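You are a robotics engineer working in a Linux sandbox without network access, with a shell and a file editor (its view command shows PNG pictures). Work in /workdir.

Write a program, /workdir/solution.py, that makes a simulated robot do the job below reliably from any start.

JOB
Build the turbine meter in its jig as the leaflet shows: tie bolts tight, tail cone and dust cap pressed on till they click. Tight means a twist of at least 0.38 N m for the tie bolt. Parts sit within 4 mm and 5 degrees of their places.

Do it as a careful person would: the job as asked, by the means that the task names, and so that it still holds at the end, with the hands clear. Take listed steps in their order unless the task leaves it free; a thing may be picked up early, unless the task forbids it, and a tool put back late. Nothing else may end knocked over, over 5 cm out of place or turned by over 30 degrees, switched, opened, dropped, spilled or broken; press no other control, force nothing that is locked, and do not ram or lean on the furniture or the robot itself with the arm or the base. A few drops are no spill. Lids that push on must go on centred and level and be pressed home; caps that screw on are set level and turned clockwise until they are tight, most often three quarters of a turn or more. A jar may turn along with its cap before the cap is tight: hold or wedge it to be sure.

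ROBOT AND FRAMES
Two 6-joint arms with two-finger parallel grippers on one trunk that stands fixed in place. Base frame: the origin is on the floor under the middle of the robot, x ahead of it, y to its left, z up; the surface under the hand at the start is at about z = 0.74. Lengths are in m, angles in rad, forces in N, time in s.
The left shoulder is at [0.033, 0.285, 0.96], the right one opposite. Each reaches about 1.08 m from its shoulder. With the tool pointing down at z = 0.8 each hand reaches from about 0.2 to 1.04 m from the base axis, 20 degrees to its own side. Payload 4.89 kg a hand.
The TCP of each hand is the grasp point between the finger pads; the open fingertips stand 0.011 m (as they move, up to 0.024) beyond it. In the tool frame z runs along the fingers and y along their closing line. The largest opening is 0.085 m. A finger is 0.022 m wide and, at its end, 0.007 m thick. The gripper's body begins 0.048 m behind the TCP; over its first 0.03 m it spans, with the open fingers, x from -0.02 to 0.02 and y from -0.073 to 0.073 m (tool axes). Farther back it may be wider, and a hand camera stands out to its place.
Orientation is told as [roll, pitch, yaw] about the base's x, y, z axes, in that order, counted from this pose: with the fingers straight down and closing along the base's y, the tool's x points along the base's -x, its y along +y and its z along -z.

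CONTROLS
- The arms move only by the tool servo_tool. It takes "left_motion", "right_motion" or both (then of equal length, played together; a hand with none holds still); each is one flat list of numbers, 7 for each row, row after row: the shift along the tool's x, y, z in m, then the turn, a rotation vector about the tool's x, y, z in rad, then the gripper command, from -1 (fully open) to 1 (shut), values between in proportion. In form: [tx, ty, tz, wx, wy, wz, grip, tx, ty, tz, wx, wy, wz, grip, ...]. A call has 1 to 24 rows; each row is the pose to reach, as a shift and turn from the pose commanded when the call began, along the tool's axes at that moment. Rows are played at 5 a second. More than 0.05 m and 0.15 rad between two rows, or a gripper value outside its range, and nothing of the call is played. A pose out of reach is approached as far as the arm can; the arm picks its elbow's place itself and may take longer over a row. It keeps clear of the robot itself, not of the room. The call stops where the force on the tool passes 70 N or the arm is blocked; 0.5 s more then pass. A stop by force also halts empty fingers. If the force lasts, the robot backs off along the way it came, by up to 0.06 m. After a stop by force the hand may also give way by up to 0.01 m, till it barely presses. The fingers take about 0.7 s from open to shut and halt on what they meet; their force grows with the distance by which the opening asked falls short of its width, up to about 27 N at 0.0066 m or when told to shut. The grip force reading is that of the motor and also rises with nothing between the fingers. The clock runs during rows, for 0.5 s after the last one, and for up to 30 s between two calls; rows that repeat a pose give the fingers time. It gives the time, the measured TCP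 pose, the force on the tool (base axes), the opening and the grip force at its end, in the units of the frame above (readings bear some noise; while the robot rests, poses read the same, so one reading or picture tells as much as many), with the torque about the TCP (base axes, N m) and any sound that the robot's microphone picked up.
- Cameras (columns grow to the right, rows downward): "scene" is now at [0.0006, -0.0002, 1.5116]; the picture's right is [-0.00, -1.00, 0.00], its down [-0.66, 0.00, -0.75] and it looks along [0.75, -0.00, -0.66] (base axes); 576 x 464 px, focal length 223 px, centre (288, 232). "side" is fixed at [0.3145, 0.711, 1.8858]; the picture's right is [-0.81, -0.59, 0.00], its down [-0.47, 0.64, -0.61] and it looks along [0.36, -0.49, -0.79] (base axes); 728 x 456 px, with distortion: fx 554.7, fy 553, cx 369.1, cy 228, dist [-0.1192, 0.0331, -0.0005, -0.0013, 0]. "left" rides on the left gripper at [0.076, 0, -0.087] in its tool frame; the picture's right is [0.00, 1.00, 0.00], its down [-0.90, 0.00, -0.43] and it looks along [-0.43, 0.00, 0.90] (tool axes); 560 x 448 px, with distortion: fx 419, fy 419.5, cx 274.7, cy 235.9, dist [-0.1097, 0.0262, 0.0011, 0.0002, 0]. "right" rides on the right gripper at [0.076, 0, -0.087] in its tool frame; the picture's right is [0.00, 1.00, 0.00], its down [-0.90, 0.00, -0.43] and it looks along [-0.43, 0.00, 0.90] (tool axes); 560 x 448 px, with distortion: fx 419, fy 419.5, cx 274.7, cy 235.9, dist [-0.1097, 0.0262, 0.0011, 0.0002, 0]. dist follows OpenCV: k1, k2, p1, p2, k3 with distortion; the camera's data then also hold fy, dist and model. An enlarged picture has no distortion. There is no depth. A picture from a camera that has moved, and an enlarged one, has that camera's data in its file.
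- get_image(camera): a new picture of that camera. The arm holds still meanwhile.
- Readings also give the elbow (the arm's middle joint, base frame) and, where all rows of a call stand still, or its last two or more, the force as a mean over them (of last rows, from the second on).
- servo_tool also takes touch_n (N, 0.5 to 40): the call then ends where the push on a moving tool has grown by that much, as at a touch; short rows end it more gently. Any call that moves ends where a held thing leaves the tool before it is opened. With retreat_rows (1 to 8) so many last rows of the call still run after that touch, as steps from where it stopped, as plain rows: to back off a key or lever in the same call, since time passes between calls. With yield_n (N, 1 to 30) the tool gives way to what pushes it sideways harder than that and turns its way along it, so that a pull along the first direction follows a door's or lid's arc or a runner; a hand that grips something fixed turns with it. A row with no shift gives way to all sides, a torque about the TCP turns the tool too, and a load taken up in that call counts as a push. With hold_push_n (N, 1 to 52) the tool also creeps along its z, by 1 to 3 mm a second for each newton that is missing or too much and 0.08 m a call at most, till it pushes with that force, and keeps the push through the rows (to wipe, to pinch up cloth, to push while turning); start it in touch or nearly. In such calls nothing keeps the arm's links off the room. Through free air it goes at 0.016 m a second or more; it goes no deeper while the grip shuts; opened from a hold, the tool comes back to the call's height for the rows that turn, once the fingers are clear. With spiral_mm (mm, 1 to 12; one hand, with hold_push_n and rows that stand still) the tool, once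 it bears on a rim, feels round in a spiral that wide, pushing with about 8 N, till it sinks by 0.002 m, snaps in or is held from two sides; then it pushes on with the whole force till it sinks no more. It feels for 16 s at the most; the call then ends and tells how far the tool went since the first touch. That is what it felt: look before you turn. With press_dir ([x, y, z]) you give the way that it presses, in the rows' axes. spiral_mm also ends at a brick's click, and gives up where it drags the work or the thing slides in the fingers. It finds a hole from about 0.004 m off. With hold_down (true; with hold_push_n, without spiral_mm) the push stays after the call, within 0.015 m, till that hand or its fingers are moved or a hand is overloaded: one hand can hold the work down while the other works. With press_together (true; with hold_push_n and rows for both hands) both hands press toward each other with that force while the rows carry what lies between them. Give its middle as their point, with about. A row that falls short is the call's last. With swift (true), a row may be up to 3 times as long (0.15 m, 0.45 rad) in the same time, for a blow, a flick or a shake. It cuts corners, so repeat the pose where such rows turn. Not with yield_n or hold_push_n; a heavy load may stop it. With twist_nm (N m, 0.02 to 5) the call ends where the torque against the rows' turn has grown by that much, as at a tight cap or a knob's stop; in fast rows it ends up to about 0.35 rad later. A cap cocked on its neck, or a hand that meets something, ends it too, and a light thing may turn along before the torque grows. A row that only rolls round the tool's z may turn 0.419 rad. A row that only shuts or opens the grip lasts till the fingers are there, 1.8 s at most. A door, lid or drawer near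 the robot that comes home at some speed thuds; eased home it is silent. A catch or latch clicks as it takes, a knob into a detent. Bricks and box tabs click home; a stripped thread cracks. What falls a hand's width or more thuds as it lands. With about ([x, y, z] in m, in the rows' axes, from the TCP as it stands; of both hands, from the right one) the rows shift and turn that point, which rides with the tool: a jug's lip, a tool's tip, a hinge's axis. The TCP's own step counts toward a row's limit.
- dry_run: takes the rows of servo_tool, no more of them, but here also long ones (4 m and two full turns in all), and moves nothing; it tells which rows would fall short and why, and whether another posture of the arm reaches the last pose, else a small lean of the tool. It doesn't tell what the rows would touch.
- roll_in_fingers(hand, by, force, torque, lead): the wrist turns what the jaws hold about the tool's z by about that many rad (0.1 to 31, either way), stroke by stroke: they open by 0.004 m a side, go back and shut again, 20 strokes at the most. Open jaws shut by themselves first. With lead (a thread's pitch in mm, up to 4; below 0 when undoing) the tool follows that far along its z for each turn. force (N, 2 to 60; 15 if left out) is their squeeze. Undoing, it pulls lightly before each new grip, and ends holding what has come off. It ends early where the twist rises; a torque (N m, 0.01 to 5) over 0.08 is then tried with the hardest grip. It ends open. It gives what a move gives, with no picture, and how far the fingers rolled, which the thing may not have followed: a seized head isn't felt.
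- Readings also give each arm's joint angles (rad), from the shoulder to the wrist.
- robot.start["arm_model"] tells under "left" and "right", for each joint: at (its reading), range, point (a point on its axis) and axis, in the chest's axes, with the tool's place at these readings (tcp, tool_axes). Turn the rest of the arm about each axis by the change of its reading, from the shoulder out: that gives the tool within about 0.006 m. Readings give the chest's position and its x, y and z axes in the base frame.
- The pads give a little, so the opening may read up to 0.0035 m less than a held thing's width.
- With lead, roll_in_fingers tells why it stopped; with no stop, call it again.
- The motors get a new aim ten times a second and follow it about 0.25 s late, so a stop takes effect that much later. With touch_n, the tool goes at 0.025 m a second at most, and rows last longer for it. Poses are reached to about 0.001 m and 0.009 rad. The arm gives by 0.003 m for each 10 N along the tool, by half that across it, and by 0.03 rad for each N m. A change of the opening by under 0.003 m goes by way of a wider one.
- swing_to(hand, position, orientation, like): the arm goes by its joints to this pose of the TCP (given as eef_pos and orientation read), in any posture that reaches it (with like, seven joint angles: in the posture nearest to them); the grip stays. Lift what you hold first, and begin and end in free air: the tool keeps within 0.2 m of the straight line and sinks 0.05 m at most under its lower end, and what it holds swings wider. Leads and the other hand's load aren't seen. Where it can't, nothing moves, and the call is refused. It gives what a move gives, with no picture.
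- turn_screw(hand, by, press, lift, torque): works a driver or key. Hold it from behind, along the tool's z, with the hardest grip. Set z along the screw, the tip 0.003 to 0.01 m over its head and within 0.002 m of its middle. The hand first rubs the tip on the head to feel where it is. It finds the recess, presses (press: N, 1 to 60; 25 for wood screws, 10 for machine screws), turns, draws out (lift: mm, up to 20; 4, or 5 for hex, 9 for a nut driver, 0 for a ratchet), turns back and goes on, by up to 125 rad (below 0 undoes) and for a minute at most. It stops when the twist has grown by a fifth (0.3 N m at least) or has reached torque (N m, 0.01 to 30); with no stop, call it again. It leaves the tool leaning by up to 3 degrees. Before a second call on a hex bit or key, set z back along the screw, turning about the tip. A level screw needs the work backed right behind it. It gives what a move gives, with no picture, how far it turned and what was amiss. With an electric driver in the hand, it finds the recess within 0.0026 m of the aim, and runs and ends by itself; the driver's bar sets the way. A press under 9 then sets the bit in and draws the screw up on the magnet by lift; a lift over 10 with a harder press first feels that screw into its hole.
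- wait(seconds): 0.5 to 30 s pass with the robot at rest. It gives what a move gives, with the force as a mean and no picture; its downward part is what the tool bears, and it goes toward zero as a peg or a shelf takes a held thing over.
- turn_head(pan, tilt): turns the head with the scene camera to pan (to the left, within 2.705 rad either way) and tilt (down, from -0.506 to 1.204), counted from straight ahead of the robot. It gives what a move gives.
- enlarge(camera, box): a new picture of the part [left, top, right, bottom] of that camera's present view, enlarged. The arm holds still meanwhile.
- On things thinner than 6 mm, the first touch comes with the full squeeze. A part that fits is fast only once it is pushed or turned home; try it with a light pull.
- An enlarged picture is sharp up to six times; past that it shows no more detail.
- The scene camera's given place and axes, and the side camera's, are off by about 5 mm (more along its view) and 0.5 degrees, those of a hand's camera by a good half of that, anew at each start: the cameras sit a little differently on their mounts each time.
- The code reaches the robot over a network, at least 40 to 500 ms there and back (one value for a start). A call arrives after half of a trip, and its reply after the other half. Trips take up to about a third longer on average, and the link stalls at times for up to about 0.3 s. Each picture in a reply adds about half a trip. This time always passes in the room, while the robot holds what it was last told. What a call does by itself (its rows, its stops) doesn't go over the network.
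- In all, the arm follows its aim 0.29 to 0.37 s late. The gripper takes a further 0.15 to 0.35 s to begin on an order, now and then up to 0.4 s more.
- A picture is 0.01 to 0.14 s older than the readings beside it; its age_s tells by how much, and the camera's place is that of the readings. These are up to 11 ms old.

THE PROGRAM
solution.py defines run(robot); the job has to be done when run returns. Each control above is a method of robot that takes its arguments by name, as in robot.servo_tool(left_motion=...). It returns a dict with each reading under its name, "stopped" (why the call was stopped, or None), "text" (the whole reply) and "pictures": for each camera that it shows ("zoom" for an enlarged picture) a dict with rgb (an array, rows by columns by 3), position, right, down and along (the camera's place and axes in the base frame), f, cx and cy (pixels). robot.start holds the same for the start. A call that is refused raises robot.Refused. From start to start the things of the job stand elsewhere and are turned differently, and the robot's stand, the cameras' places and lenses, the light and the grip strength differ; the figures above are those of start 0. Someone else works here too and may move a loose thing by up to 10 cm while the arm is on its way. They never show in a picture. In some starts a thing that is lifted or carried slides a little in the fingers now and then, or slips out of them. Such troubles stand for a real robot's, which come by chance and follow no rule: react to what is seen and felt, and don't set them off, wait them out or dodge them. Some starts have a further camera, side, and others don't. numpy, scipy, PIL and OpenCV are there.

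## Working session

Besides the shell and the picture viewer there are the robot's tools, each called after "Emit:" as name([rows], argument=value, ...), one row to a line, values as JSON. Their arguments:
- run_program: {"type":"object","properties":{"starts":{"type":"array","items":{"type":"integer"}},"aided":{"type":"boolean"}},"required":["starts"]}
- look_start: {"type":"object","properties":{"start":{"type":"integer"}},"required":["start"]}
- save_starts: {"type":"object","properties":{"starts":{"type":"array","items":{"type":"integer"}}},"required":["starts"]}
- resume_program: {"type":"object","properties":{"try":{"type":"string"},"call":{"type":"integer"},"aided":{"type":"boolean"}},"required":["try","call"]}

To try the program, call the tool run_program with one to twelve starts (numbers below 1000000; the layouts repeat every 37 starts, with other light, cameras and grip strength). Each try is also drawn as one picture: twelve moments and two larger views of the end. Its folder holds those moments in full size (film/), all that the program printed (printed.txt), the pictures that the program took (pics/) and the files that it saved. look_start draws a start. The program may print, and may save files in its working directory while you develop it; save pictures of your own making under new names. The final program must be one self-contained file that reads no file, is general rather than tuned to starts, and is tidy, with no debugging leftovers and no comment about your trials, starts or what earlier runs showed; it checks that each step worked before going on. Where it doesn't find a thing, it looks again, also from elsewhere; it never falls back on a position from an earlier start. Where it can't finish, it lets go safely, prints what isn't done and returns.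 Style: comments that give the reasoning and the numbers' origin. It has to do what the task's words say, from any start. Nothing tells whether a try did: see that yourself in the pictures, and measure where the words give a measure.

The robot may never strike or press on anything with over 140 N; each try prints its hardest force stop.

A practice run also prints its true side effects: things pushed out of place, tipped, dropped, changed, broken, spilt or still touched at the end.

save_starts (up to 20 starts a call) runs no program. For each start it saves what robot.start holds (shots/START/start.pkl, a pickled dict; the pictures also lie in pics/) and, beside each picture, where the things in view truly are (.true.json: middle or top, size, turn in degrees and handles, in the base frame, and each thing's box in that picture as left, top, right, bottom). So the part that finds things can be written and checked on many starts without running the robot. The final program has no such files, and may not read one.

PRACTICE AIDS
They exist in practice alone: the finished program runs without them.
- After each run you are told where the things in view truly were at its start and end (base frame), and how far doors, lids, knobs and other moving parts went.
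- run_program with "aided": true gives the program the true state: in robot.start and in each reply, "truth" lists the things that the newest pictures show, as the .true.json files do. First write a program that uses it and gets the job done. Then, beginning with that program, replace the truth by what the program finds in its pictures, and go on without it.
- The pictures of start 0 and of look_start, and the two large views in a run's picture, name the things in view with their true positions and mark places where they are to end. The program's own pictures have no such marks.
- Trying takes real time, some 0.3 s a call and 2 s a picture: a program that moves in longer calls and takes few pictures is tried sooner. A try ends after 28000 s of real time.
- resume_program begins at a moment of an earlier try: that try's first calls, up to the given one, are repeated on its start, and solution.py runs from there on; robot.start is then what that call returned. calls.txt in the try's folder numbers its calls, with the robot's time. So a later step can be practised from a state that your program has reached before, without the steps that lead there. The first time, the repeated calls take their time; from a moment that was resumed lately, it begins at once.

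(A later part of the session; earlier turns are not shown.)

```bash
cd /workdir; cat src/d_hand.py src/e_board.py
```

```text
# --------------------------------------------------------------------------
# The arms
# --------------------------------------------------------------------------

OPEN = 85 * MM
# The hand camera as drawn: it looks 25.5 degrees inward from beside the fingers.
CAMERA_MOUNT = pose((0.076, 0, -0.087), turn([0, -25.47 * DEG, 0]) @ about_z(np.pi / 2))


def tip_reach(opening):
    """How far the fingertips stand beyond the TCP: they swing on links of 55 mm."""
    return np.sqrt((55 * MM) ** 2 - (opening / 2 - 6.5 * MM) ** 2) - 30.7 * MM


def finger_boxes(opening):
    """Pad, finger and linkage of either side as boxes (low and high corner) in the tool's frame."""
    boxes = []
    for half_width, inner, outer, back, front in ((11, 0, 7, 38, 0), (7.5, 7, 14, 38, 6),
                                                  (18, 0, 33, 100, 38)):
        for side in (-1, 1):
            corners = np.array([(-half_width, inner, -back), (half_width, outer, -front)]) * MM
            corners = (corners + [0, opening / 2, tip_reach(opening)]) * [1, side, 1]
            boxes.append((corners.min(0), corners.max(0)))
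    return boxes


# Palm, wrist, camera with its bracket, and the box opposite it, as seen by the other hand.
BODY_BOXES = np.array([[(-20, -45, -100), (20, 45, -48)], [(-45, -45, -300), (45, 45, -100)],
                       [(38, -16, -126), (100, 16, -81)], [(-56, -19, -121), (-35, 19, -83)]]) * MM


@functools.cache
def hand_boxes(opening):
    return np.concatenate([finger_boxes(opening), BODY_BOXES])


def clearance(tool, opening, cloud, least=0.012):
    """The least distance between the hand and a cloud of points, if under least."""
    x, y, z = tool[:3, :3].T @ (cloud - tool[:3, 3]).T
    for low, high in hand_boxes(opening):
        near = np.flatnonzero(z < high[2] + least)
        near = near[(y[near] > low[1] - least) & (y[near] < high[1] + least)]
        local = np.c_[x[near], y[near], z[near]]
        gaps = np.maximum(np.maximum(low - local, local - high), 0)
        least = np.sqrt((gaps * gaps).sum(1).min(initial=least ** 2))
    return least


def tool_axes(yaw, pitch=0.0):
    """Fingers down, turned by yaw, then tipped by pitch away from the camera's side."""
    return about_z(yaw) @ turn([0, -pitch, 0]) @ TOOL_DOWN


class Arm:
    # From robot.start["arm_model"]: upper arm plus forearm, the wrist's offsets to the side
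    # and ahead, and from the wrist to the TCP.
    LENGTH, SIDEWAYS, AHEAD, HAND = 0.817, 0.134, 0.100, 0.242
    SPARE = 6 * MM  # keeps the elbow bent by 0.24 rad
    ROLL = 2.8  # the last joint turns 3.05 rad either way
    TILT = 63 * DEG  # any flatter, and the wrist would come down to the bench

    def __init__(self, robot, side):
        self.robot, self.side = robot, side
        self.inward = 1 if side == "right" else -1
        self.shoulder = np.array([0.06, -0.42 * self.inward, 0.96])
        # Parked, the hand is over the gap between the robot and the bench.
        self.park = pose((0.45, -0.40 * self.inward, 1.15), TOOL_DOWN)
        self.mount, self.lens = CAMERA_MOUNT, robot.start["pictures"][side]
        self.reply = robot.start
        self.aim = self.tool  # the pose last commanded, which rows are counted from
        self.asked = OPEN
        self.clicks = 0  # how many the microphone has picked up

    def read(self, name):
        return np.array(self.reply[f"{self.side}_{name}"])

    @property
    def tool(self):
        axes = Rotation.from_euler("xyz", self.read("orientation")).as_matrix()
        return pose(self.read("eef_pos"), axes @ TOOL_DOWN)

    @property
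    def opening(self):
        return float(self.read("grip_width"))

    @property
    def force(self):
        return self.read("wrist_force")

    def holds(self, width):
        """Whether the fingers are shut on something this wide. The pads give by up to 3.5 mm."""
        return self.asked == 0 and -4.5 * MM < self.opening - width < 1.5 * MM

    # ---- reach

    def heading(self, point):
        return np.arctan2(*(point - self.shoulder)[1::-1])

    def posture(self, tool):
        """The reach that is left at this pose, and the last joint's angle."""
        wrist = tool[:3, 3] - self.HAND * tool[:3, 2] - self.shoulder
        distance = np.hypot(*wrist[:2])
        if distance < 0.27:  # the hand would meet its own shoulder
            return -1.0, 0.0
        heading = np.arctan2(wrist[1], wrist[0]) - self.inward * np.arcsin(self.SIDEWAYS / distance)
        across = np.array([-np.sin(heading), np.cos(heading), 0])
        x, y, z = tool[:3, 2]
        ahead = unit([-z * across[1], z * across[0], x * across[1] - y * across[0]])  # z cross across
        joint = wrist - self.AHEAD * ahead - self.inward * self.SIDEWAYS * across
        roll = np.arctan2(-tool[:3, 1] @ ahead, -tool[:3, 0] @ ahead)
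        return self.LENGTH - self.SPARE - np.linalg.norm(joint), roll

    def strain(self, tool, lift):
        """What it costs to work at this pose and to come and go by lift; infinite if out of reach."""
        (spare, roll), (spare_above, _) = self.posture(tool), self.posture(shifted(tool, lift))
        spare = min(spare, spare_above)
        if spare < 0 or abs(roll) > self.ROLL or -tool[2, 2] < np.cos(self.TILT):
            return np.inf
        return (roll / 3) ** 2 + (1 - min(spare / 0.025, 1)) ** 2

    def leaned(self, tool, pivot=None, most=50 * DEG):
        """The pose, with the fingers tipped outward about pivot just as far as reach demands."""
        pivot = tool[:3, 3] if pivot is None else pivot
        axis = about_z(self.heading(pivot)) @ [0, -1, 0]
        for angle in np.arange(0, most, 1 * DEG):
            trial = nudged(tool, np.r_[0, 0, 0, angle * axis], pivot)
            if self.posture(trial)[0] >= 0:
                return trial
        return None

    # ---- moving

    def line(self, start, goal, step, angle):
        """Poses from start to goal. The wrist turns the way that its range allows."""
        ends = []
        for tool in (start, goal):
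            upright = tool[:3, :3] @ TOOL_DOWN
            yaw, middle = yaw_of(upright), self.heading(tool[:3, 3]) + self.posture(tool)[1]
            ends.append(np.r_[tool[:3, 3], turn_vector(swing(UP, upright[:, 2]))[:2],
                              middle + wrap(yaw - middle)])
        change = ends[1] - ends[0]
        count = 1 + int(max(np.linalg.norm(change[:3]) / step, np.linalg.norm(change[3:]) / angle))
        return [pose(x[:3], turn([*x[3:5], 0]) @ tool_axes(x[5]))
                for x in np.linspace(*ends, count + 1)[1:]]

    def play(self, poses, opening=None, **options):
        """Runs through the poses. Gives why the robot stopped, or None."""
        self.asked = self.asked if opening is None else float(np.clip(opening, 0, OPEN))
        for first in range(0, len(poses), 24):
            chunk, rows = poses[first:first + 24], []
            for tool in chunk:
                step = inverse(self.aim) @ tool
                rows += [*step[:3, 3], *turn_vector(step), 1 - 2 * self.asked / OPEN]
            self.take(self.robot.servo_tool(**{self.side + "_motion": [float(x) for x in rows]},
                                            **options), chunk[-1])
            if self.reply["stopped"]:
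                return self.reply["stopped"]
        return None

    def take(self, reply, goal=None):
        """Notes a reply. The robot resets its commanded pose wherever it falls short."""
        self.reply = reply
        self.clicks += any(line.startswith("heard") and ("snap" in line or "click" in line)
                           for line in reply["text"].splitlines())
        miss = np.eye(4) if goal is None else inverse(goal) @ self.tool
        # Play in the joints accounts for up to 3 mm and 0.015 rad.
        arrived = np.linalg.norm(miss[:3, 3]) < 3.5 * MM and np.linalg.norm(turn_vector(miss)) < 0.02
        self.aim = goal if goal is not None and arrived and not reply["stopped"] else self.tool

    def move(self, goal, opening=None, step=0.03, angle=0.12, **options):
        """Goes straight to goal; the repeated row lets the arm come to rest."""
        return self.play(self.line(self.aim, goal, step, angle) + [goal], opening, **options)

    def steer(self, goal, point=(0, 0, 0), **options):
        """Like move, but counted from where this point of the hand truly is.

        A turn of under 0.008 rad is the wrist's play, and would only swing to the other side.
        """
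        true = self.tool
        slight = np.linalg.norm(turn_vector(inverse(self.aim) @ true)) < 0.008
        axes = (self.aim if slight else true)[:3, :3]
        self.aim = pose(carry(true, point) - axes @ point, axes)
        return self.move(goal, **options)

    def grip(self, opening):
        self.play([self.aim], opening)

    def rest(self, seconds=0.5):
        self.take(self.robot.wait(seconds=seconds), self.aim)

    # ---- looking

    def viewing(self, point, axes, distance):
        """The pose with these axes from which the camera looks straight at point."""
        return pose(point - axes @ carry(CAMERA_MOUNT, [0, 0, distance]), axes)

    def look(self, point=None, size=None, box=(0, 0, 560, 448)):
        """An enlarged picture: of box, or of a patch of this size around point."""
        if point is not None:
            lens = self.lens
            local = carry(inverse(self.tool @ self.mount), point)
            local[2] = max(local[2], 0.05)
            pixel = cv2.projectPoints(local, np.zeros(3), np.zeros(3), np.eye(3),
                                      np.array(lens["dist"], float))[0].ravel()
            whole = np.array(lens["rgb"].shape[1::-1])
            # Six times is the most that adds detail.
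            half = whole / 2 * np.clip(size * lens["f"] / local[2] / whole[1], 1 / 6, 1)
            middle = np.clip(pixel * lens["f"] + [lens["cx"], lens["cy"]], half, whole - half)
            box = (*(middle - half), *(middle + half))
        picture = self.robot.enlarge(camera=self.side, box=[float(x) for x in box])
        picture = picture["pictures"]["zoom"]
        # The TCP's reading has the truer place. The picture's own axes are a second
        # reading of the orientation, so the two are averaged.
        tool = self.tool
        second = (given_camera(picture) @ inverse(CAMERA_MOUNT))[:3, :3]
        tool = pose(tool[:3, 3], turn(turn_vector(second @ tool[:3, :3].T) / 2) @ tool[:3, :3])
        return View(picture, tool @ self.mount, tool, self.opening)


# --------------------------------------------------------------------------
# The board. Its frame lies on its top face under the jig's axis, with x toward
# the leaflet. Its fittings keep their places on it.
# --------------------------------------------------------------------------

BOARD_TOP = 0.748  # first guess of the height; the calibration measures it
BOARD_THICKNESS = 8 * MM
BOARD_LOW, BOARD_HIGH = np.array([-0.13, -0.35]), np.array([0.16, 0.35])
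PEGS = [(x, y, 0) for y in (0.118, 0.2) for x in (-0.08, 0.002)]
SLEEVES = [(0.05, y, 0) for y in (-0.235, -0.28, -0.325)]
RAILS = [(0.1233, y, 0) for y in (-0.2674, -0.3464)]
GASKET_LEVEL = 9.3 * MM  # on the shoulder of its peg
KEY_PLACE = pose((0.109, -0.2555, 0.013), turn([np.pi / 2, 0, 0]))  # lying across the rails
# Loose parts lie between the bench's front edge and the leaflet.
FIELD_LOW, FIELD_HIGH = np.array([-0.19, -0.57]), np.array([0.225, 0.57])


def block(low, high, step=3):
    """A box (mm) as a cloud of points."""
    sides = [np.linspace(a, b, 2 + int((b - a) / step)) for a, b in zip(low, high)]
    return np.stack(np.meshgrid(*sides), -1).reshape(-1, 3) * MM


# The leaflet is set up a little differently each time. It stays behind this leaning wall.
LEAFLET = block((0, -290, 0), (0, 290, 280), 8) @ turn([0, 20 * DEG, 0]).T + (0.195, 0, -BOARD_THICKNESS)


def off_board(points):
    """The level step from the board to each point (board frame); zero on the board."""
    points = np.asarray(points)[..., :2]
    return points - np.clip(points, BOARD_LOW, BOARD_HIGH)


def rests(shape, place):
    """The ways the shape may rest near this place: on the board, beside it, or across its edge."""
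    beyond = np.maximum(BOARD_LOW - place[:2], place[:2] - BOARD_HIGH)
    doubt = 8 * MM
    ways = [pose((*place[:2], 0))] * int(beyond.max() < max(shape.span - shape.radius, doubt))
    ways += [pose((*place[:2], -BOARD_THICKNESS))] * int(beyond.max() > shape.radius - doubt)
    if -doubt < beyond.max() < shape.span + doubt:
        outward = np.diag(np.sign(place[:2]))[beyond > -shape.radius]
        for x, y in [*outward] + [unit(outward.sum(0))] * (len(outward) == 2):
            # Its rim is on the bench, and the board's edge is one to two radii from there.
            for lever in np.linspace(shape.radius, 2 * shape.span, 3):
                lean = min(np.arcsin(BOARD_THICKNESS / lever), 42 * DEG)
                axes = turn(lean * np.array([-y, x, 0]))
                foot = np.r_[place[:2], shape.radius * np.sin(lean) - BOARD_THICKNESS]
                ways.append(pose(foot - axes[:, 2] * [1, 1, 0] * shape.height / 2, axes))
    return ways


def find_board(view):
    """Matches the brown board on the green bench. Gives the contrast and the board's frame."""
    cell = 5 * MM
    xs, ys = np.arange(-0.1, 1.5, cell), np.arange(-1.4, 1.4, cell)
    plane = np.stack([*np.meshgrid(xs, ys, indexing="ij"), np.full((len(xs), len(ys)), BOARD_TOP)], -1)
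    colours = np.log(view.rgb.astype(np.float32) + 12)
    redness = colours[..., 0] - colours[..., 1]
    redness = np.clip(redness - np.median(redness), -0.12, 0.2)
    plan = cv2.remap(redness, view.project(plane).astype(np.float32), None, cv2.INTER_LINEAR)
    half = 90
    steps = np.arange(-half, half + 1) * cell
    grid = np.stack(np.meshgrid(steps, steps, indexing="ij"), -1)
    plan = np.pad(plan, half)
    best = (0.0, None)
    for yaw in np.arange(-88, 89, 1.5) * DEG:  # the robot stands on the front side
        local = grid @ about_z(yaw)[:2, :2]
        outside = np.maximum(BOARD_LOW - local, local - BOARD_HIGH).max(-1)
        inner, rim = (outside < 0) & (outside > -0.05), (outside > 0) & (outside < 0.04)
        template = (inner / inner.sum() - rim / rim.sum()).astype(np.float32)
        _, contrast, _, (column, row) = cv2.minMaxLoc(cv2.matchTemplate(plan, template, cv2.TM_CCORR))
        if contrast > best[0]:
            best = contrast, pose((xs[row], ys[column], BOARD_TOP), about_z(yaw))
    return best


def best_yaw(view, shape, frame, span, step=3 * DEG, doubt=1.5 * MM):
    """Turns the shape about its axis, within span, to where its extras match best."""
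    trials = [view.slide(shape, frame @ pose(axes=about_z(angle)), doubt)
              for angle in np.arange(-span / 2, span / 2, step)]
    return max(trials, key=lambda trial: trial[0])


def calibrate(sights, jig):
    """Finds the cameras' true mounts and the jig's pose from views of the jig.

    sights: (arm, view) pairs. Turning the hand moves a wrong mount's idea of the jig about,
    so the mounts are right when all views agree. Gives the worst view's match and the jig.
    """
    arms = list(dict.fromkeys(arm for arm, _ in sights))
    found = [refine([view], BASE, view.slide(BASE, jig, 15 * MM)[1])[1]
             for _, view in sights]
    seen = [inverse(view.camera) @ frame for (_, view), frame in zip(sights, found)]
    # How firmly each view holds the jig, softened by the noise of the arm's readings.
    weights = []
    for (_, view), frame in zip(sights, found):
        rows = edge_equations(view, BASE, frame, view.eye, 0.3 * MM)[0]
        spread = np.linalg.inv(rows.T @ rows / 4 + np.eye(6)) + np.diag([(0.12 * MM) ** 2] * 3 + [4e-4 ** 2] * 3)
        weights.append(np.linalg.cholesky(np.linalg.inv(spread)).T)

    def unpack(x):
        mounts = {arm: CAMERA_MOUNT @ pose(x[4 + 6 * k:][:3], turn(x[7 + 6 * k:][:3]))
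                  for k, arm in enumerate(arms)}
        return pose(jig[:3, 3] + x[:3], about_z(x[3]) @ jig[:3, :3]), mounts

    def misfit(x):
        frame, mounts = unpack(x)
        parts = [x[4:] / np.tile([4 * MM] * 3 + [0.008] * 3, len(arms))]  # the mounts' tolerance
        for (arm, view), local, weight in zip(sights, seen, weights):
            camera = view.tool @ mounts[arm]
            error = camera @ local @ inverse(frame)
            eye = camera[:3, 3]
            parts.append(weight @ np.r_[carry(error, eye) - eye, turn_vector(error)])
        return np.concatenate(parts)

    x = least_squares(misfit, np.zeros(4 + 6 * len(arms)), loss="soft_l1", f_scale=2, x_scale=MM).x
    jig, mounts = unpack(x)
    for arm, view in sights:
        arm.mount, view.camera = mounts[arm], view.tool @ mounts[arm]
    return [refine([view], BASE, jig, slack=[0.15 * MM] * 3 + [1e-3] * 3, reaches=[0.3 * MM] * 2)[0]
            for _, view in sights], jig
```

```bash
cd /workdir; cat src/e_parts.py src/f_bench.py
```

```text
def headroom(tool, opening):
    """How far the hand may sink from this pose (board frame).

    The fingertips keep 1.2 mm over the board or the bench, the rest of the hand 8 mm.
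    """
    tips = [(x * MM, side * (opening / 2 + y * MM), tip_reach(opening) - back * MM)
            for x in (-11, 0, 11) for y, back in ((0, 0), (7, 0), (14, 6)) for side in (-1, 1)]
    tips = carry(tool, tips)
    floor = -BOARD_THICKNESS * (np.linalg.norm(off_board(tips), axis=1) > 1.5 * MM)
    body = (hand_boxes(opening)[4:] * tool[2, :3]).min(1).sum(1).min() + tool[2, 3]
    return min((tips[:, 2] - floor).min() - 1.2 * MM, body - 8 * MM)


# --------------------------------------------------------------------------
# The parts
# --------------------------------------------------------------------------

class Thing:
    """A shape and its pose in the room; None while that isn't known."""

    def __init__(self, shape, frame=None):
        self.shape, self.frame = shape, frame

    @property
    def cloud(self):
        return carry(self.frame, self.shape.cloud)

    def middle(self, frame=None):
        return carry(self.frame if frame is None else frame, self.shape.middle)


class Part(Thing):
    """A thing to be picked up.

    tint: its usual colour, as View.tint gives it.
    width: the diameter at which it is gripped; zone: between which heights over its foot it
    has that diameter; tips: how high the fingertips should be (all in mm).
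    """

    def __init__(self, name, shape, tint, width, zone, tips):
        super().__init__(shape)
        self.name, self.tint = name, np.array(tint)
        self.width, self.zone, self.tips = width * MM, np.array(zone) * MM, tips * MM
        self.propped = False  # it rests on a fitting or on the stack, at a known height
        self.misses = []  # places where a close look didn't find it

    def grasp(self, yaw, pitch):
        """The tool's pose in the part's frame. Tipped pads take it near their lower corner."""
        axes = tool_axes(yaw, pitch)
        contact = [5 * MM * np.clip(pitch / (16 * DEG), -1, 1), 0, tip_reach(self.width)]
        return pose(UP * self.tips - axes @ contact, axes)

    def bite(self, hold):
        """Over what length the pads bear on the part."""
        heights = np.arange(*self.zone, 0.2 * MM)
        x, _, z = carry(inverse(hold), heights[:, None] * UP).T
        return 0.2 * MM * ((abs(x) < 11 * MM) & (z < tip_reach(self.width))).sum()

    def stances(self):
        """The grasps worth trying as it stands or lies now, each with its cost."""
        if lean_of(self.frame) < 45 * DEG:
            return [((pitch / 20) ** 2, self.grasp(yaw * DEG, pitch * DEG))
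                    for yaw in range(0, 360, 15) for pitch in range(-32, 41, 8)]
        # A part on its side is taken slantwise, so that the hand can stand it up. The fingers
        # close along its x, which is level.
        return [(abs(abs(pitch) - 55) / 20, self.grasp(yaw * DEG, pitch * DEG))
                for yaw in (-90, 90) for pitch in (-90, -60, -55, -50, -45, 45, 50, 55, 60, 90)]

    def discord(self, view, frame):
        """Zero if the picture has the part's colour at this pose, more as it differs."""
        points = carry(frame, self.shape.body[0].cloud[::3])
        points = points[view.shows(points)]
        if len(points) < 5:
            return 1.0
        tint = np.median(view.tint(view.project(points)[None])[0], 0)
        # Light and camera may halve or double the saturation, and add a cast of about 0.1.
        expected = self.tint * np.clip(tint @ self.tint / (self.tint @ self.tint), 0.55, 2)
        return max(np.linalg.norm(tint - expected) - 0.1 - 0.2 * np.linalg.norm(expected), 0.0)


def scattered_parts():
    """The biggest and most colourful come first: once found, they can't be taken for others."""
    return [Part("outlet flange", FLANGE, (-0.5, 0.33), 40, (12, 35), 17),
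            Part("inlet spool", SPOOL, (-0.36, 0.28), 50, (0, 29), 10),
            Part("dust cap", CAP, (0.38, -0.58), 45.8, (0, 13), 2.5),
            Part("rotor", ROTOR, (1.0, -0.05), 30, (0, 13), 2.5),
            Part("clear housing", HOUSING, (-0.02, -0.01), 50, (10, 49), 28),
            Part("shaft carrier", CARRIER, (-0.01, 0.0), 50, (0, 13.5), 2.5),
            Part("pick-up collar", COLLAR, (0.04, -0.05), 59, (0, 14), 2.5),
            Part("flow straightener", STRAIGHTENER, (0.05, -0.13), 31.6, (0, 29.5), 20),
            Part("bearing", BEARING, (0.1, -0.06), 16, (0, 7.7), 1.5),
            Part("bearing", BEARING, (0.1, -0.06), 16, (0, 7.7), 1.5),
            Part("tail cone", CONE, (0.05, -0.08), 16, (0, 11.5), 2.5)]


def laid_out_parts(board):
    """The parts that begin on the board's fittings."""
    gasket = "gasket", GASKET, (-0.39, -0.37), 50, (0, 4), -1
    bolt = "tie bolt", BOLT, (0.03, -0.03), 13, (130, 138), 131
    key = "hex key", KEY, (0.03, -0.03), 6.8, (0, 82), 61.5
    parts = []
    for kind, place in ([(gasket, pose(place + UP * GASKET_LEVEL)) for place in PEGS]
                        + [(bolt, pose(place)) for place in SLEEVES] + [(key, KEY_PLACE)]):
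        parts.append(Part(*kind))
        parts[-1].frame, parts[-1].propped = board @ place, True
    return parts


def way_in(hold):
    """From where the hand comes (part's frame): along the axis, or along well slanted fingers."""
    return UP if hold[2, 2] < -np.cos(42 * DEG) else -hold[:3, 2]


def likeliest(view, shape, ways, doubt):
    """Tries each of several poses. Gives the best match and pose."""
    match, frame = max((view.slide(shape, way, doubt, whole=False) for way in ways),
                       key=lambda trial: trial[0])
    if shape.period and lean_of(frame) < 45 * DEG:
        return best_yaw(view, shape, frame, shape.period)
    return match, frame


def search(part, views, board):
    """Looks all over the field for the part. Gives the merit and pose of the likeliest find."""
    def rated(view, match, frame):
        place = carry(inverse(board), part.middle(frame))
        inside = (place[:2] > FIELD_LOW).all() and (place[:2] < FIELD_HIGH).all()
        misses = sum(apart(frame, miss) < 0.012 for miss in part.misses)
        return inside * match - 3 * part.discord(view, frame) - 0.15 * misses, frame, place, view

    spots = block((*FIELD_LOW / MM + 20, 0), (*FIELD_HIGH / MM - 20, 0), 65)[::2]
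    upright = [rated(view, *view.slide(part.shape, board @ pose(spot), 0.035, whole=False))
               for view in views for spot in spots[view.shows(carry(board, spots))]]
    finds = []
    for _, _, place, view in sorted(upright, key=lambda trial: -trial[0]):
        if len(finds) < 5 and all(np.linalg.norm(place - find[2]) > 0.015 for find in finds):
            ways = [board @ way for way in rests(part.shape, place)]
            finds.append(rated(view, *likeliest(view, part.shape, ways, 0.012)))
    return max(finds, key=lambda find: find[0])[:2]


# --------------------------------------------------------------------------
# The bench: where things are, and safe moves among them
# --------------------------------------------------------------------------

FOUND = 0.36  # true finds rate 0.4 to 0.8 in a survey, chance ones up to 0.35
MATCHED = 0.55  # a close fit matches 0.65 to 1 of a true outline, and under 0.5 of a false one
HOVER = 65 * MM  # the hand looks from this far before its grasp; a bolt is then out of its sleeve
ABOVE = 20 * MM  # a part is measured in the fingers this far over the stack
RETREAT = 40 * MM  # the hand looks at its work from this far back

# Where a part is to go. period: the turn after which it sits as well; None if any will do.
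# entry: how far over its seat it first meets anything. drop: how far over its seat it may be
# let go, where the fingers can't follow it. host: the cloud of what it goes on; others: of the
# rest that stands near.
Goal = collections.namedtuple("Goal", "frame period entry drop host others")
# hold: the tool's pose in the part's frame. seat: the goal's pose that suits this hold.
Grasp = collections.namedtuple("Grasp", "arm hold opening seat")


def passage(tool, way, opening, cloud):
    """The hand's least clearance at this pose and on its way from there."""
    return min(clearance(shifted(tool, share * way), opening, cloud) for share in (0, 0.25, 0.5, 1))


def rising(frame):
    """The direction in which a part comes off its seat."""
    return frame[:3, 2] if lean_of(frame) < 5 * DEG else UP


class Bench:
    def __init__(self, robot):
        self.robot = robot
        self.arms = [Arm(robot, side) for side in ("left", "right")]
        self.workers = []  # the arms that reach the jig
        self.board = None
        self.pegs, self.sleeves, self.rails = [], [], []
        self.stack = []  # the jig with its base, and all that is fitted
        self.loose = scattered_parts()
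        self.surveys = 0

    def things(self, *without):
        return [thing for thing in self.pegs + self.sleeves + self.rails + self.stack + self.loose
                if thing not in without and thing.frame is not None]

    def obstacles(self, point, *without):
        """The points of all things that a hand working at point could meet."""
        cloud = np.vstack([thing.cloud for thing in self.things(*without)]
                          + [carry(self.board, LEAFLET)])
        # Seen from above, the hand's body ends 0.1 m from the TCP; leaning adds to that.
        return cloud[np.hypot(*(cloud - point)[:, :2].T) < 0.17 + 1.2 * (cloud[:, 2] - point[2])]

    # ---- moving

    def travel(self, arm, goal, opening=None, below=0.025):
        """Goes to goal by way of a height that clears everything on the bench.

        below: how far the fingers or their load hang under the TCP.
        """
        for other in self.arms:
            if other is not arm:
                self.park(other)
        self.cross(arm, goal, opening, below)

    def park(self, arm):
        if apart(arm.aim, arm.park) > 0.01:
            self.cross(arm, arm.park, None, 0.025)

    def cross(self, arm, goal, opening, below):
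        # The bolts in their sleeves stand 138 mm high, the finished meter 165 mm.
        height = self.board[2, 3] + 0.18 + below
        start = [arm.aim]
        if apart(arm.aim, goal) > 0.015 or np.linalg.norm(turn_vector(inverse(arm.aim) @ goal)) > 0.2:
            for end in (arm.aim, goal):
                over = arm.leaned(shifted(end, UP * max(height - end[2, 3], 0)))
                start += arm.line(start[-1], end if over is None else over, 0.04, 0.13)
        path = start[1:] + arm.line(start[-1], goal, 0.03, 0.12)
        stopped = arm.play(path + [goal], opening)
        if stopped:
            raise Trouble(f"the {arm.side} arm was stopped on its way: {stopped}")

    def sight(self, arm, point, yaw, pitch, distance):
        """Takes the hand to where its camera looks at point."""
        goal = arm.leaned(arm.viewing(point, tool_axes(yaw, pitch), distance), point)
        if goal is None:
            raise Trouble(f"the {arm.side} arm can't get a view of {np.round(point, 2)}")
        self.travel(arm, goal, OPEN)

    # ---- finding

    def find_jig(self):
        contrast, self.board = find_board(View(self.robot.start["pictures"]["scene"]))
        jig = self.board[:3, 3]
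        self.workers = [arm for arm in self.arms if np.hypot(*(jig - arm.shoulder)[:2]) < 0.97]
        sights = []
        for arm in self.workers:
            heading = arm.heading(jig)
            if not sights:
                self.sight(arm, jig, heading, 0, 0.3)
                view = arm.look(jig, 0.22)
                frame = view.slide(BASE, self.board, 0.04, grain=1 * MM)[1]
                match, self.board = refine([view], BASE, best_yaw(view, BASE, frame, 18 * DEG)[1], STANDING)
                note("jig", contrast, match)
                jig = self.board[:3, 3]
            for yaw, pitch, distance in ((0, -20, 0.24), (80, 0, 0.23), (0, 20, 0.27), (-80, 0, 0.23)):
                self.sight(arm, jig, heading + yaw * DEG, pitch * DEG, distance)
                sights.append((arm, arm.look(jig, 0.15)))
        matches, self.board = calibrate(sights, self.board)
        note("calibrated", matches, self.board)
        self.furnish()

    def furnish(self):
        """Enters what has its place on the board."""
        self.stack = [Thing(JIG_PINS, self.board), Thing(BASE, self.board)]
        self.pegs, self.sleeves, self.rails = (
            [Thing(shape, self.board @ pose(place)) for place in places]
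            for shape, places in ((PEG, PEGS), (SLEEVE, SLEEVES), (RAIL, RAILS)))
        self.loose += laid_out_parts(self.board)

    def survey(self):
        """Pictures the whole field and finds the loose parts. Each survey stands elsewhere."""
        yaw, pitch, distance = ((0, 0, 0.6), (50, -12, 0.5), (-50, -12, 0.5))[self.surveys % 3]
        self.surveys += 1
        views = []
        for side in (-1, 1):
            spot = carry(self.board, (0.11 if yaw == 0 else 0.02, 0.24 * side, 0))
            arm = min(self.workers, key=lambda each: np.linalg.norm(spot - each.shoulder))
            self.sight(arm, spot, yaw_of(self.board) + yaw * side * DEG, pitch * DEG, distance)
            views += [arm.look(carry(self.board, (x, y * side, 0)), 0.27)
                      for x in (-0.075, 0.11) for y in (0.125, 0.4)]
        # A part keeps its place if a picture shows it there, or if none has a clear view of it.
        for part in self.loose:
            if part.frame is not None and not part.propped:
                matches = [view.slide(part.shape, part.frame, 3 * MM)[0] for view in views
                           if view.shows(part.cloud).all()]
                note("still", part.name, matches)
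                if max(matches, default=1) < FOUND:
                    part.frame = None
        for thing, view in itertools.product(self.things(), views):
            view.explain(thing.cloud)
        for part in [part for part in self.loose if part.frame is None]:
            merit, frame = search(part, views, self.board)
            note("survey", part.name, merit, frame)
            if merit > FOUND:
                part.frame = frame
                for view in views:
                    view.explain(part.cloud)

    def close_view(self, arm, part, frame, margin):
        """An enlarged picture of the part at this pose."""
        view = arm.look(part.middle(frame), 2 * part.shape.span + part.shape.height / 2 + margin)
        view.screens = [thing for thing in self.things(part) if apart(thing.frame, frame) < 0.08]
        return view

    def locate(self, arm, part):
        """Measures the part's pose in a close picture, and says whether it is there."""
        shape, known = part.shape, part.frame
        view = self.close_view(arm, part, known, 0.025)
        if part.propped:
            lean = 1e-4 if shape is BOLT else 0.03
            match, frame = refine([view], shape, likeliest(view, shape, [known], 0.01)[1],
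                                  (0.01, 0.01, 0.01 * MM, lean, lean, 0.2))
            error, free = 0, frame
        else:
            ways = [self.board @ way for way in rests(shape, carry(inverse(self.board), part.middle()))]
            trials = [view.slide(shape, way, 0.01, whole=False) for way in [known] + ways]
            slack = (0.01, 0.01, 2 * MM, 0.2, 0.2, 0.2)
            trials = [refine([view], shape, frame, slack, whole=False)
                      for _, frame in sorted(trials, key=lambda trial: -trial[0])[:3]]
            frame = max(trials, key=lambda trial: trial[0])[1]
            match, frame = refine([view], shape, likeliest(view, shape, [frame], 1 * MM)[1], slack)
            free = frame
            if lean_of(frame) < 2.5 * DEG:
                level = np.r_[0, 0, 0, turn_vector(swing(frame[:3, 2], UP))]
                frame = nudged(frame, level, part.middle(frame))
            # One picture tells the distance poorly, but the lowest point rests on something.
            lowest = carry(frame, shape.cloud)[:, 2].min() - self.board[2, 3]
            error = min(-lowest, -BOARD_THICKNESS - lowest, key=abs)
            ray = part.middle(frame) - view.eye
            frame = shifted(frame, ray * error / ray[2])
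        note("locate", part.name, match, frame, error / MM, lean_of(free) / DEG, part.discord(view, frame), view=view, shape=shape, fit=free)
        if match < MATCHED or abs(error) > 5 * MM or part.discord(view, frame) > 0.1:
            part.misses.append(known)
            part.frame, part.propped = None, False
            return False
        if not shape.period and lean_of(frame) < 45 * DEG:  # a round part's turn is ours to choose
            frame = pose(frame[:3, 3], swing(known[:3, 2], frame[:3, 2]) @ known[:3, :3])
        part.frame = frame
        return True

    # ---- planning

    def goal(self, part, frame, host, period=None, drop=0.0):
        """Describes a place for the part on or in the host things."""
        others = self.obstacles(frame[:3, 3], part, *host)
        host = np.vstack([np.zeros((0, 3))] + [thing.cloud for thing in host])
        under = np.hypot(*(host - frame[:3, 3])[:, :2].T) < part.shape.radius + 5 * MM
        entry = host[under, 2].max(initial=frame[2, 3]) - frame[2, 3]
        return Goal(frame, period, entry, drop, host[host[:, 2] > frame[2, 3] - 0.02], others)

    def holds(self, part, stances):
        """The grasps that reach the part where it lies: (cost, arm, hold), the cheapest first."""
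        found = []
        higher = UP if lean_of(part.frame) < 45 * DEG else part.frame[2, :3]
        for cost, hold in stances:
            lack = max(-headroom(inverse(self.board) @ part.frame @ hold, part.width), 0)
            hold = shifted(hold, higher * lack / (higher @ part.frame[2, :3]))
            bite, way = part.bite(hold), part.frame[:3, :3] @ way_in(hold) * HOVER
            if bite > 3 * MM:
                found += [(cost + (2 * lack / bite) ** 2 + arm.strain(part.frame @ hold, way), arm, hold)
                          for arm in self.workers]
        return sorted((each for each in found if each[0] < np.inf), key=lambda each: each[0])

    def best_seat(self, arm, part, hold, goal):
        """The easiest of the goal's poses at which the hand has room, with its cost."""
        lift, opening = UP * (goal.entry + ABOVE), part.width + 8 * MM
        seats = [goal.frame @ pose(axes=about_z(angle))
                 for angle in np.arange(0, 2 * np.pi - 0.01, goal.period or 15 * DEG)]
        costs = [arm.strain(seat @ hold, lift) for seat in seats]
        for k in np.argsort(costs)[:np.isfinite(costs).sum()]:
            tool = shifted(seats[k], UP * goal.drop) @ hold
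            ways = lift, seats[k][:3, :3] @ way_in(hold) * RETREAT
            if headroom(inverse(self.board) @ tool, opening) > -0.5 * MM and all(
                    passage(tool, way, opening, cloud) > room for way in ways
                    for cloud, room in ((goal.host, 0.3 * MM), (goal.others, 4 * MM))):
                return costs[k], seats[k]
        return np.inf, None

    def plan(self, part, goal, stances):
        """The Grasp that suits both the part's place and the goal, or None."""
        cloud = self.obstacles(part.middle(), part)
        least, best = np.inf, None
        for cost, arm, hold in self.holds(part, stances):
            if cost + 0.3 > least:
                break
            way = way_in(hold) * HOVER
            if passage(hold, way, part.width + 4 * MM, part.shape.cloud) < 1.5 * MM:
                continue
            # Open by 7 mm a side, or by 3 mm where room is short; 12 mm of room is plenty.
            tool, way = part.frame @ hold, part.frame[:3, :3] @ way
            crowding, opening = min(
                (extra + 12 * MM / max(passage(tool, way, opening, cloud), 1e-6) - 1, opening)
                for extra, opening in ((0, part.width + 14 * MM), (1.5, part.width + 6 * MM)))
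            if crowding < 12 and cost + crowding < least:
                strain, seat = self.best_seat(arm, part, hold, goal)
                if cost + crowding + strain < least:
                    least, best = cost + crowding + strain, Grasp(arm, hold, opening, seat)
        return best
```

```bash
cd /workdir; cat src/g_job.py; cat dev/t4.py; cat dev/fake.py
```

```text
# --------------------------------------------------------------------------
# Picking and placing
# --------------------------------------------------------------------------

class Hands(Bench):
    def approach(self, part, goal, stances):
        """Plans a grasp and hovers before it, till a look from there bears the plan out."""
        for _ in range(4):
            grasp, before = self.plan(part, goal, stances or part.stances()), part.frame
            if grasp is None:
                raise Awkward(f"no grasp suits the {part.name}")
            note("plan", part.name, grasp.arm.side, grasp.opening / MM, grasp.arm.posture(part.frame @ grasp.hold), part.frame @ grasp.hold, grasp.seat @ grasp.hold)
            hover = part.frame @ shifted(grasp.hold, way_in(grasp.hold) * HOVER)
            self.travel(grasp.arm, hover, grasp.opening)
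            if not self.locate(grasp.arm, part):
                raise Trouble(f"the {part.name} is not where it was seen")
            change = inverse(before) @ part.frame
            if np.linalg.norm(change[:3, 3]) < 3 * MM and np.linalg.norm(turn_vector(change)) < 4 * DEG:
                return grasp
        raise Trouble(f"the looks at the {part.name} don't agree")

    def pick(self, part, goal, stances=None):
        """Grips the part and lifts it. Gives the Grasp as it came out."""
        grasp = self.approach(part, goal, stances)
        arm, hold, way = grasp.arm, grasp.hold, way_in(grasp.hold)

        def back(distance):
            return part.frame @ shifted(hold, way * distance)

        # The pause just short of the part takes out the arm's play. Should the part have been
        # moved meanwhile, the fingers stop on it at 5 N.
        tips = (0, 0, tip_reach(part.width))
        if not arm.steer(back(part.zone[1] - part.tips + 6 * MM), tips, step=0.005, touch_n=5):
            arm.steer(back(0), tips, step=0.003, touch_n=5)
        short = (inverse(part.frame) @ arm.tool - hold)[:3, 3] @ way
        note("down", (inverse(part.frame) @ arm.tool - hold)[:3, 3] / MM, arm.reply["stopped"])
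        if short < 2 * MM:
            arm.grip(0)
        note("grip", arm.opening / MM, arm.force, arm.read("grasp_force"))
        if not arm.holds(part.width):
            arm.grip(grasp.opening)
            arm.move(back(HOVER))
            self.locate(arm, part)
            raise Trouble(f"the fingers didn't get the {part.name}")
        hold = inverse(part.frame) @ arm.tool
        hold = hold @ pose((0, (part.shape.middle - hold[:3, 3]) @ hold[:3, 1], 0))  # closing centres it
        part.frame, part.propped = None, False
        arm.move(shifted(arm.aim, UP * HOVER), step=0.01)
        self.mind(arm, part)
        return grasp._replace(hold=hold)

    def mind(self, arm, part):
        if not arm.holds(part.width) or "left the tool" in (arm.reply["stopped"] or ""):
            raise Trouble(f"the {part.name} slipped out of the fingers")

    def measure_hold(self, arm, part, hold):
        """How the part sits in the fingers now. It may have slid along the pads, and turned there."""
        shape = part.shape
        view = arm.look(part.middle(arm.tool @ inverse(hold)), 2 * shape.span + shape.height / 2 + 0.02)
        guess, pads = view.tool @ inverse(hold), carry(view.tool, (0, 0, tip_reach(part.width)))
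        best = 0.0, guess
        for slid, turned in sorted(itertools.product((0, 3, 6, 9), (0, -6, 6, -12, 12, -20, 20)),
                                   key=lambda each: each[0] + abs(each[1])):
            frame = nudged(guess, np.r_[-UP * slid * MM, view.tool[:3, 1] * turned * DEG], pads)
            frame = view.slide(shape, frame, 5 * MM, grain=0.3 * MM)[1]
            trial = refine([view], shape, frame, (5 * MM, 5 * MM, 1.5 * MM, 0.02, 0.1, 0.1), view.tool[:3, :3])
            if trial[0] > best[0] + 0.02:
                best = trial
            if best[0] > 0.8:
                break
        match, frame = best
        note("hold", part.name, match, view.tool[:3, :3].T @ (frame[:3, 3] - guess[:3, 3]) / MM, view.tool[:3, :3].T @ turn_vector(frame @ inverse(guess)) / DEG, view=view, shape=shape, fit=frame)
        if match < 0.4:
            raise Awkward(f"the {part.name} can't be made out in the fingers")
        if not shape.period:  # a round part's turn is ours to choose
            frame = pose(frame[:3, 3], swing(guess[:3, 2], frame[:3, 2]) @ guess[:3, :3])
        return inverse(frame) @ view.tool

    def bring(self, grasp, part, goal):
        """Carries the part to just over the goal, and measures it there. Gives the true Grasp."""
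        arm, hold, _, seat = grasp
        for _ in range(3):
            over = shifted(seat, rising(seat) * (goal.entry + ABOVE)) @ hold
            self.travel(arm, over, below=max(np.linalg.norm(hold[:3, 3]), 0.025))
            self.mind(arm, part)
            before, hold = hold, self.measure_hold(arm, part, hold)
            change = inverse(before) @ hold
            if np.linalg.norm(change[:3, 3]) < 4 * MM and np.linalg.norm(turn_vector(change)) < 3 * DEG:
                return grasp._replace(hold=hold, seat=seat)
            seat = self.best_seat(arm, part, hold, goal)[1]
            if seat is None:
                break
        raise Awkward(f"the {part.name} has slid too far in the fingers")

    def aim(self, grasp, goal):
        """Steers the part's foot to 3 mm over where it enters, and to within 0.5 mm of the axis."""
        arm, hold, _, seat = grasp
        foot = inverse(hold)[:3, 3]
        for height in np.array([8, 3, 3, 3]) * MM:
            spot = shifted(seat, rising(seat) * (goal.entry + height))
            arm.steer(spot @ hold, foot, step=0.004)
            error = carry(arm.tool, foot) - spot[:3, 3]
            if height < 5 * MM and np.hypot(*error[:2]) < 0.5 * MM:
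                break
        note("aim", error / MM)

    def lower(self, grasp, part, goal):
        """Lowers the part till it bears. Gives the Grasp with which it went home."""
        for attempt in range(4):
            grasp = self.bring(grasp, part, goal)
            arm, hold, _, seat = grasp
            self.aim(grasp, goal)
            self.mind(arm, part)
            clicks = arm.clicks

            def height():
                return (arm.tool @ inverse(hold))[2, 3] - seat[2, 3]

            def home():
                return height() < goal.drop + 1.5 * MM or arm.clicks > clicks

            # 2.5 mm too far makes about 4 N, as the arm gives.
            arm.move(shifted(seat, -rising(seat) * 2.5 * MM) @ hold, step=max(1.5 * MM, goal.entry / 40), touch_n=6)
            note("lowered", ((arm.tool @ inverse(hold))[:3, 3] - seat[:3, 3]) / MM, arm.force, brief(arm.reply))
            self.mind(arm, part)
            if not home() and (attempt > 0 or part.shape in (CONE, CAP)):
                if part.shape in (CONE, CAP) and height() < 6 * MM:
                    arm.move(shifted(seat, -UP * 0.012) @ hold, step=1 * MM, touch_n=20)
                    note("pressed", height() / MM, arm.force, brief(arm.reply))
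                    return grasp
                arm.take(self.robot.servo_tool(**{arm.side + "_motion": [0, 0, 0, 0, 0, 0, 1] * 2}, hold_push_n=8, spiral_mm=3, press_dir=[float(x) for x in -arm.aim[2, :3]]))
                note("spiral", height() / MM, arm.force, brief(arm.reply))
            if home():
                return grasp
            arm.move(shifted(arm.aim, rising(seat) * (goal.entry + ABOVE - height())), step=0.005)
        raise Awkward(f"the {part.name} doesn't go home")

    def release(self, grasp, part):
        arm, hold, _, seat = grasp
        arm.move(shifted(arm.tool, UP * 0.5 * MM))
        arm.grip(part.width + 8 * MM)
        arm.move(shifted(arm.aim, seat[:3, :3] @ way_in(hold) * RETREAT), step=0.012)

    def check(self, arm, part, seat):
        """Measures where the part has come to rest, and says whether that is on the seat."""
        view = self.close_view(arm, part, seat, 0.015)
        frame = view.slide(part.shape, seat, 2 * MM, grain=0.3 * MM)[1]
        match, free = refine([view], part.shape, frame, (2 * MM, 2 * MM, 2 * MM, 0.1, 0.1, 0.1))
        offset = part.middle(free) - part.middle(seat)
        lean = np.linalg.norm(np.cross(free[:3, 2], seat[:3, 2]))
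        # Knowing the height makes the place the more exact.
        part.frame, part.propped = refine([view], part.shape, frame, STANDING)[1], True
        note("check", part.name, match, offset / MM, lean / DEG, (inverse(self.board) @ part.frame)[:3, 3] / MM, turn_vector(free @ inverse(seat))[2] / DEG, view=view, shape=part.shape, fit=free)
        return match > MATCHED and np.linalg.norm(offset) < 3 * MM and lean < 3.5 * DEG

    def put(self, grasp, part, goal):
        """Puts the held part on the goal, and checks that it is there."""
        grasp = self.lower(grasp, part, goal)
        self.release(grasp, part)
        if not self.check(grasp.arm, part, grasp.seat):
            note("NOT SEATED")
            print("not seated:", part.name)
        return grasp


# --------------------------------------------------------------------------
# The job
# --------------------------------------------------------------------------

# The leaflet's order, with the height of each part's foot over the board and how
# far it may drop onto its seat (mm).
STEPS = [("gasket", 14, 6), ("inlet spool", 18, 0), ("flow straightener", 28, 14),
         ("gasket", 48, 6), ("shaft carrier", 52, 0),
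         ("bearing", 78, 0), ("rotor", 86, 0), ("bearing", 100, 0), ("tail cone", 108, 0),
         ("gasket", 66, 6), ("clear housing", 70, 0), ("pick-up collar", 80, 0),
         ("gasket", 120, 6), ("outlet flange", 124, 0)]
CAP_HEIGHT = 149
BOLT_START = 13 * MM  # a bolt's foot, resting on the thread in the base


class Job(Hands):
    def find(self, name):
        """A loose part of this name whose place is known."""
        for _ in range(4):
            for part in self.loose:
                if part.name == name and part.frame is not None:
                    return part
            self.survey()
        raise Trouble(f"the {name} can't be found")

    def fit(self, name, frame, drop):
        """Fits a part of this name to the stack."""
        for attempt in range(6):
            part = self.find(name)
            goal = self.goal(part, frame, self.stack, part.shape.period, drop)
            try:
                self.put(self.pick(part, goal), part, goal)
            except Awkward:
                raise
            except Trouble as trouble:
                note("TROUBLE", trouble)
                print(trouble)
                for arm in self.arms:
                    if arm.asked == 0:
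                        arm.look()
                        arm.grip(part.width + 8 * MM)
                continue
            self.loose.remove(part)
            self.stack.append(part)
            return part
        raise Trouble(f"the {name} is not fitted")

    def stack_up(self, name, height, drop):
        """Fits a part on the meter's axis."""
        host = [thing for thing in self.stack if thing.shape in (BASE, SPOOL, CARRIER, HOUSING, FLANGE)][-1]
        place = (inverse(self.board) @ host.frame)[:2, 3]
        # The spigots leave about 1 mm of play, of which 0.4 mm keep the stack from wandering.
        if name in ("inlet spool", "shaft carrier", "clear housing", "outlet flange"):
            place -= unit(place) * min(np.linalg.norm(place), 0.4 * MM)
        yaw = np.pi if name == "pick-up collar" else 0  # the leaflet shows its probe at the front
        return self.fit(name, self.board @ pose((*place, height * MM), about_z(yaw)), drop * MM)

    def set_bolt(self, flange, angle):
        """Sets a bolt through the flange's lug into the base's."""
        hole = carry(self.board, about_z(angle) @ [BOLT_CIRCLE, 0, BOLT_START])
        lugs = carry(flange.frame, [about_z(each) @ [BOLT_CIRCLE, 0, 0.012] for each in LUG_ANGLES])
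        lug = min(lugs, key=lambda each: np.linalg.norm(each - hole))
        return self.fit("tie bolt", pose(hole, swing(UP, unit(lug - hole))), 3 * MM)

def run(robot):
    job = Job(Counting(robot))
    try:
        job.arms[0].shoulder = job.arms[0].shoulder + [0, 0.5, 0]
        job.arms[0].park = job.arms[0].tool
        job.find_jig()
        arm = job.workers[0]
        for yaw, pitch, d in ((0, 0, 0.31), (90, 10, 0.31), (90, -30, 0.34), (-90, -30, 0.36), (-150, -10, 0.32), (0, -30, 0.36)):
            job.sight(arm, carry(job.board, (0.115, -0.30, 0.015)), yaw * DEG, pitch * DEG, d)
            for p in ((0.108, -0.265, 0.015), (0.12, -0.338, 0.015)):
                arm.look(carry(job.board, p), 0.05)
    except Exception:
        import traceback; print(traceback.format_exc()[-300:])
    finally:
        save_log(job)
"""Offline: plan all steps from the true layout, to check the planner."""
from dv import *
import sol
sol.note=lambda *a,**k:None
class R: pass
def job_for(s):
    r=R(); r.start=pickle.load(open('/workdir/shots/%d/start.pkl'%s,'rb')); j=Job(r)
    j.board=pickle.load(open('/workdir/runs/008_start%d/log.pkl'%s,'rb'))['board']
    j.workers=[a for a in j.arms if np.hypot(*(j.board[:3,3]-a.shoulder)[:2])<0.97]
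    for p,T in zip(j.loose,pickle.load(open('/workdir/dev/layout%d.pkl'%s,'rb'))): p.frame=T
    j.furnish()
    return j
def tell(part,g):
    if g is None: return part.name[-5:]+' NONE'
    return '%s %s p%.0f r%.0f/%.0f%s'%(part.name[-4:],g.arm.side[0],np.arcsin(-g.hold[2,0])/DEG,g.arm.posture(part.frame@g.hold)[1]/DEG,g.arm.posture(g.seat@g.hold)[1]/DEG,' narrow' if g.opening-part.width<0.01 else '')
if __name__=='__main__':
  for s in map(int,sys.argv[1:]):
    j=job_for(s); out=[]; t0=time.time()
    def fit(name,frame,drop):
        part=j.find(name); goal=j.goal(part,frame,j.stack,part.shape.period,drop); g=j.plan(part,goal,part.stances())
        out.append(tell(part,g)); part.frame=frame; j.loose.remove(part); j.stack.append(part); return part
    j.fit=fit
    for st in STEPS: fl=j.stack_up(*st)
    for a in LUG_ANGLES: j.set_bolt(fl,a)
    key=j.find('hex key'); out.append('\n   ')
    for sl in j.sleeves:
        key.frame=j.board@KEY_PLACE
        g=j.plan(key,j.goal(key,sl.frame,[sl],None,0),key.stances()); out.append(tell(key,g))
        if g:
            key.frame=g.seat; side=[(abs(abs(p) - 55) / 20, key.grasp(y * DEG, p * DEG)) for y in (-90, 90) for p in (-60, -55, -50, 50, 55, 60)]
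            out.append(tell(key,j.plan(key,j.goal(key,j.board@KEY_PLACE,j.rails,2*np.pi,0),side)))
    j.stack_up('dust cap',149,0)
    print(s,'%.0fs'%(time.time()-t0),' | '.join(out),flush=True)
```

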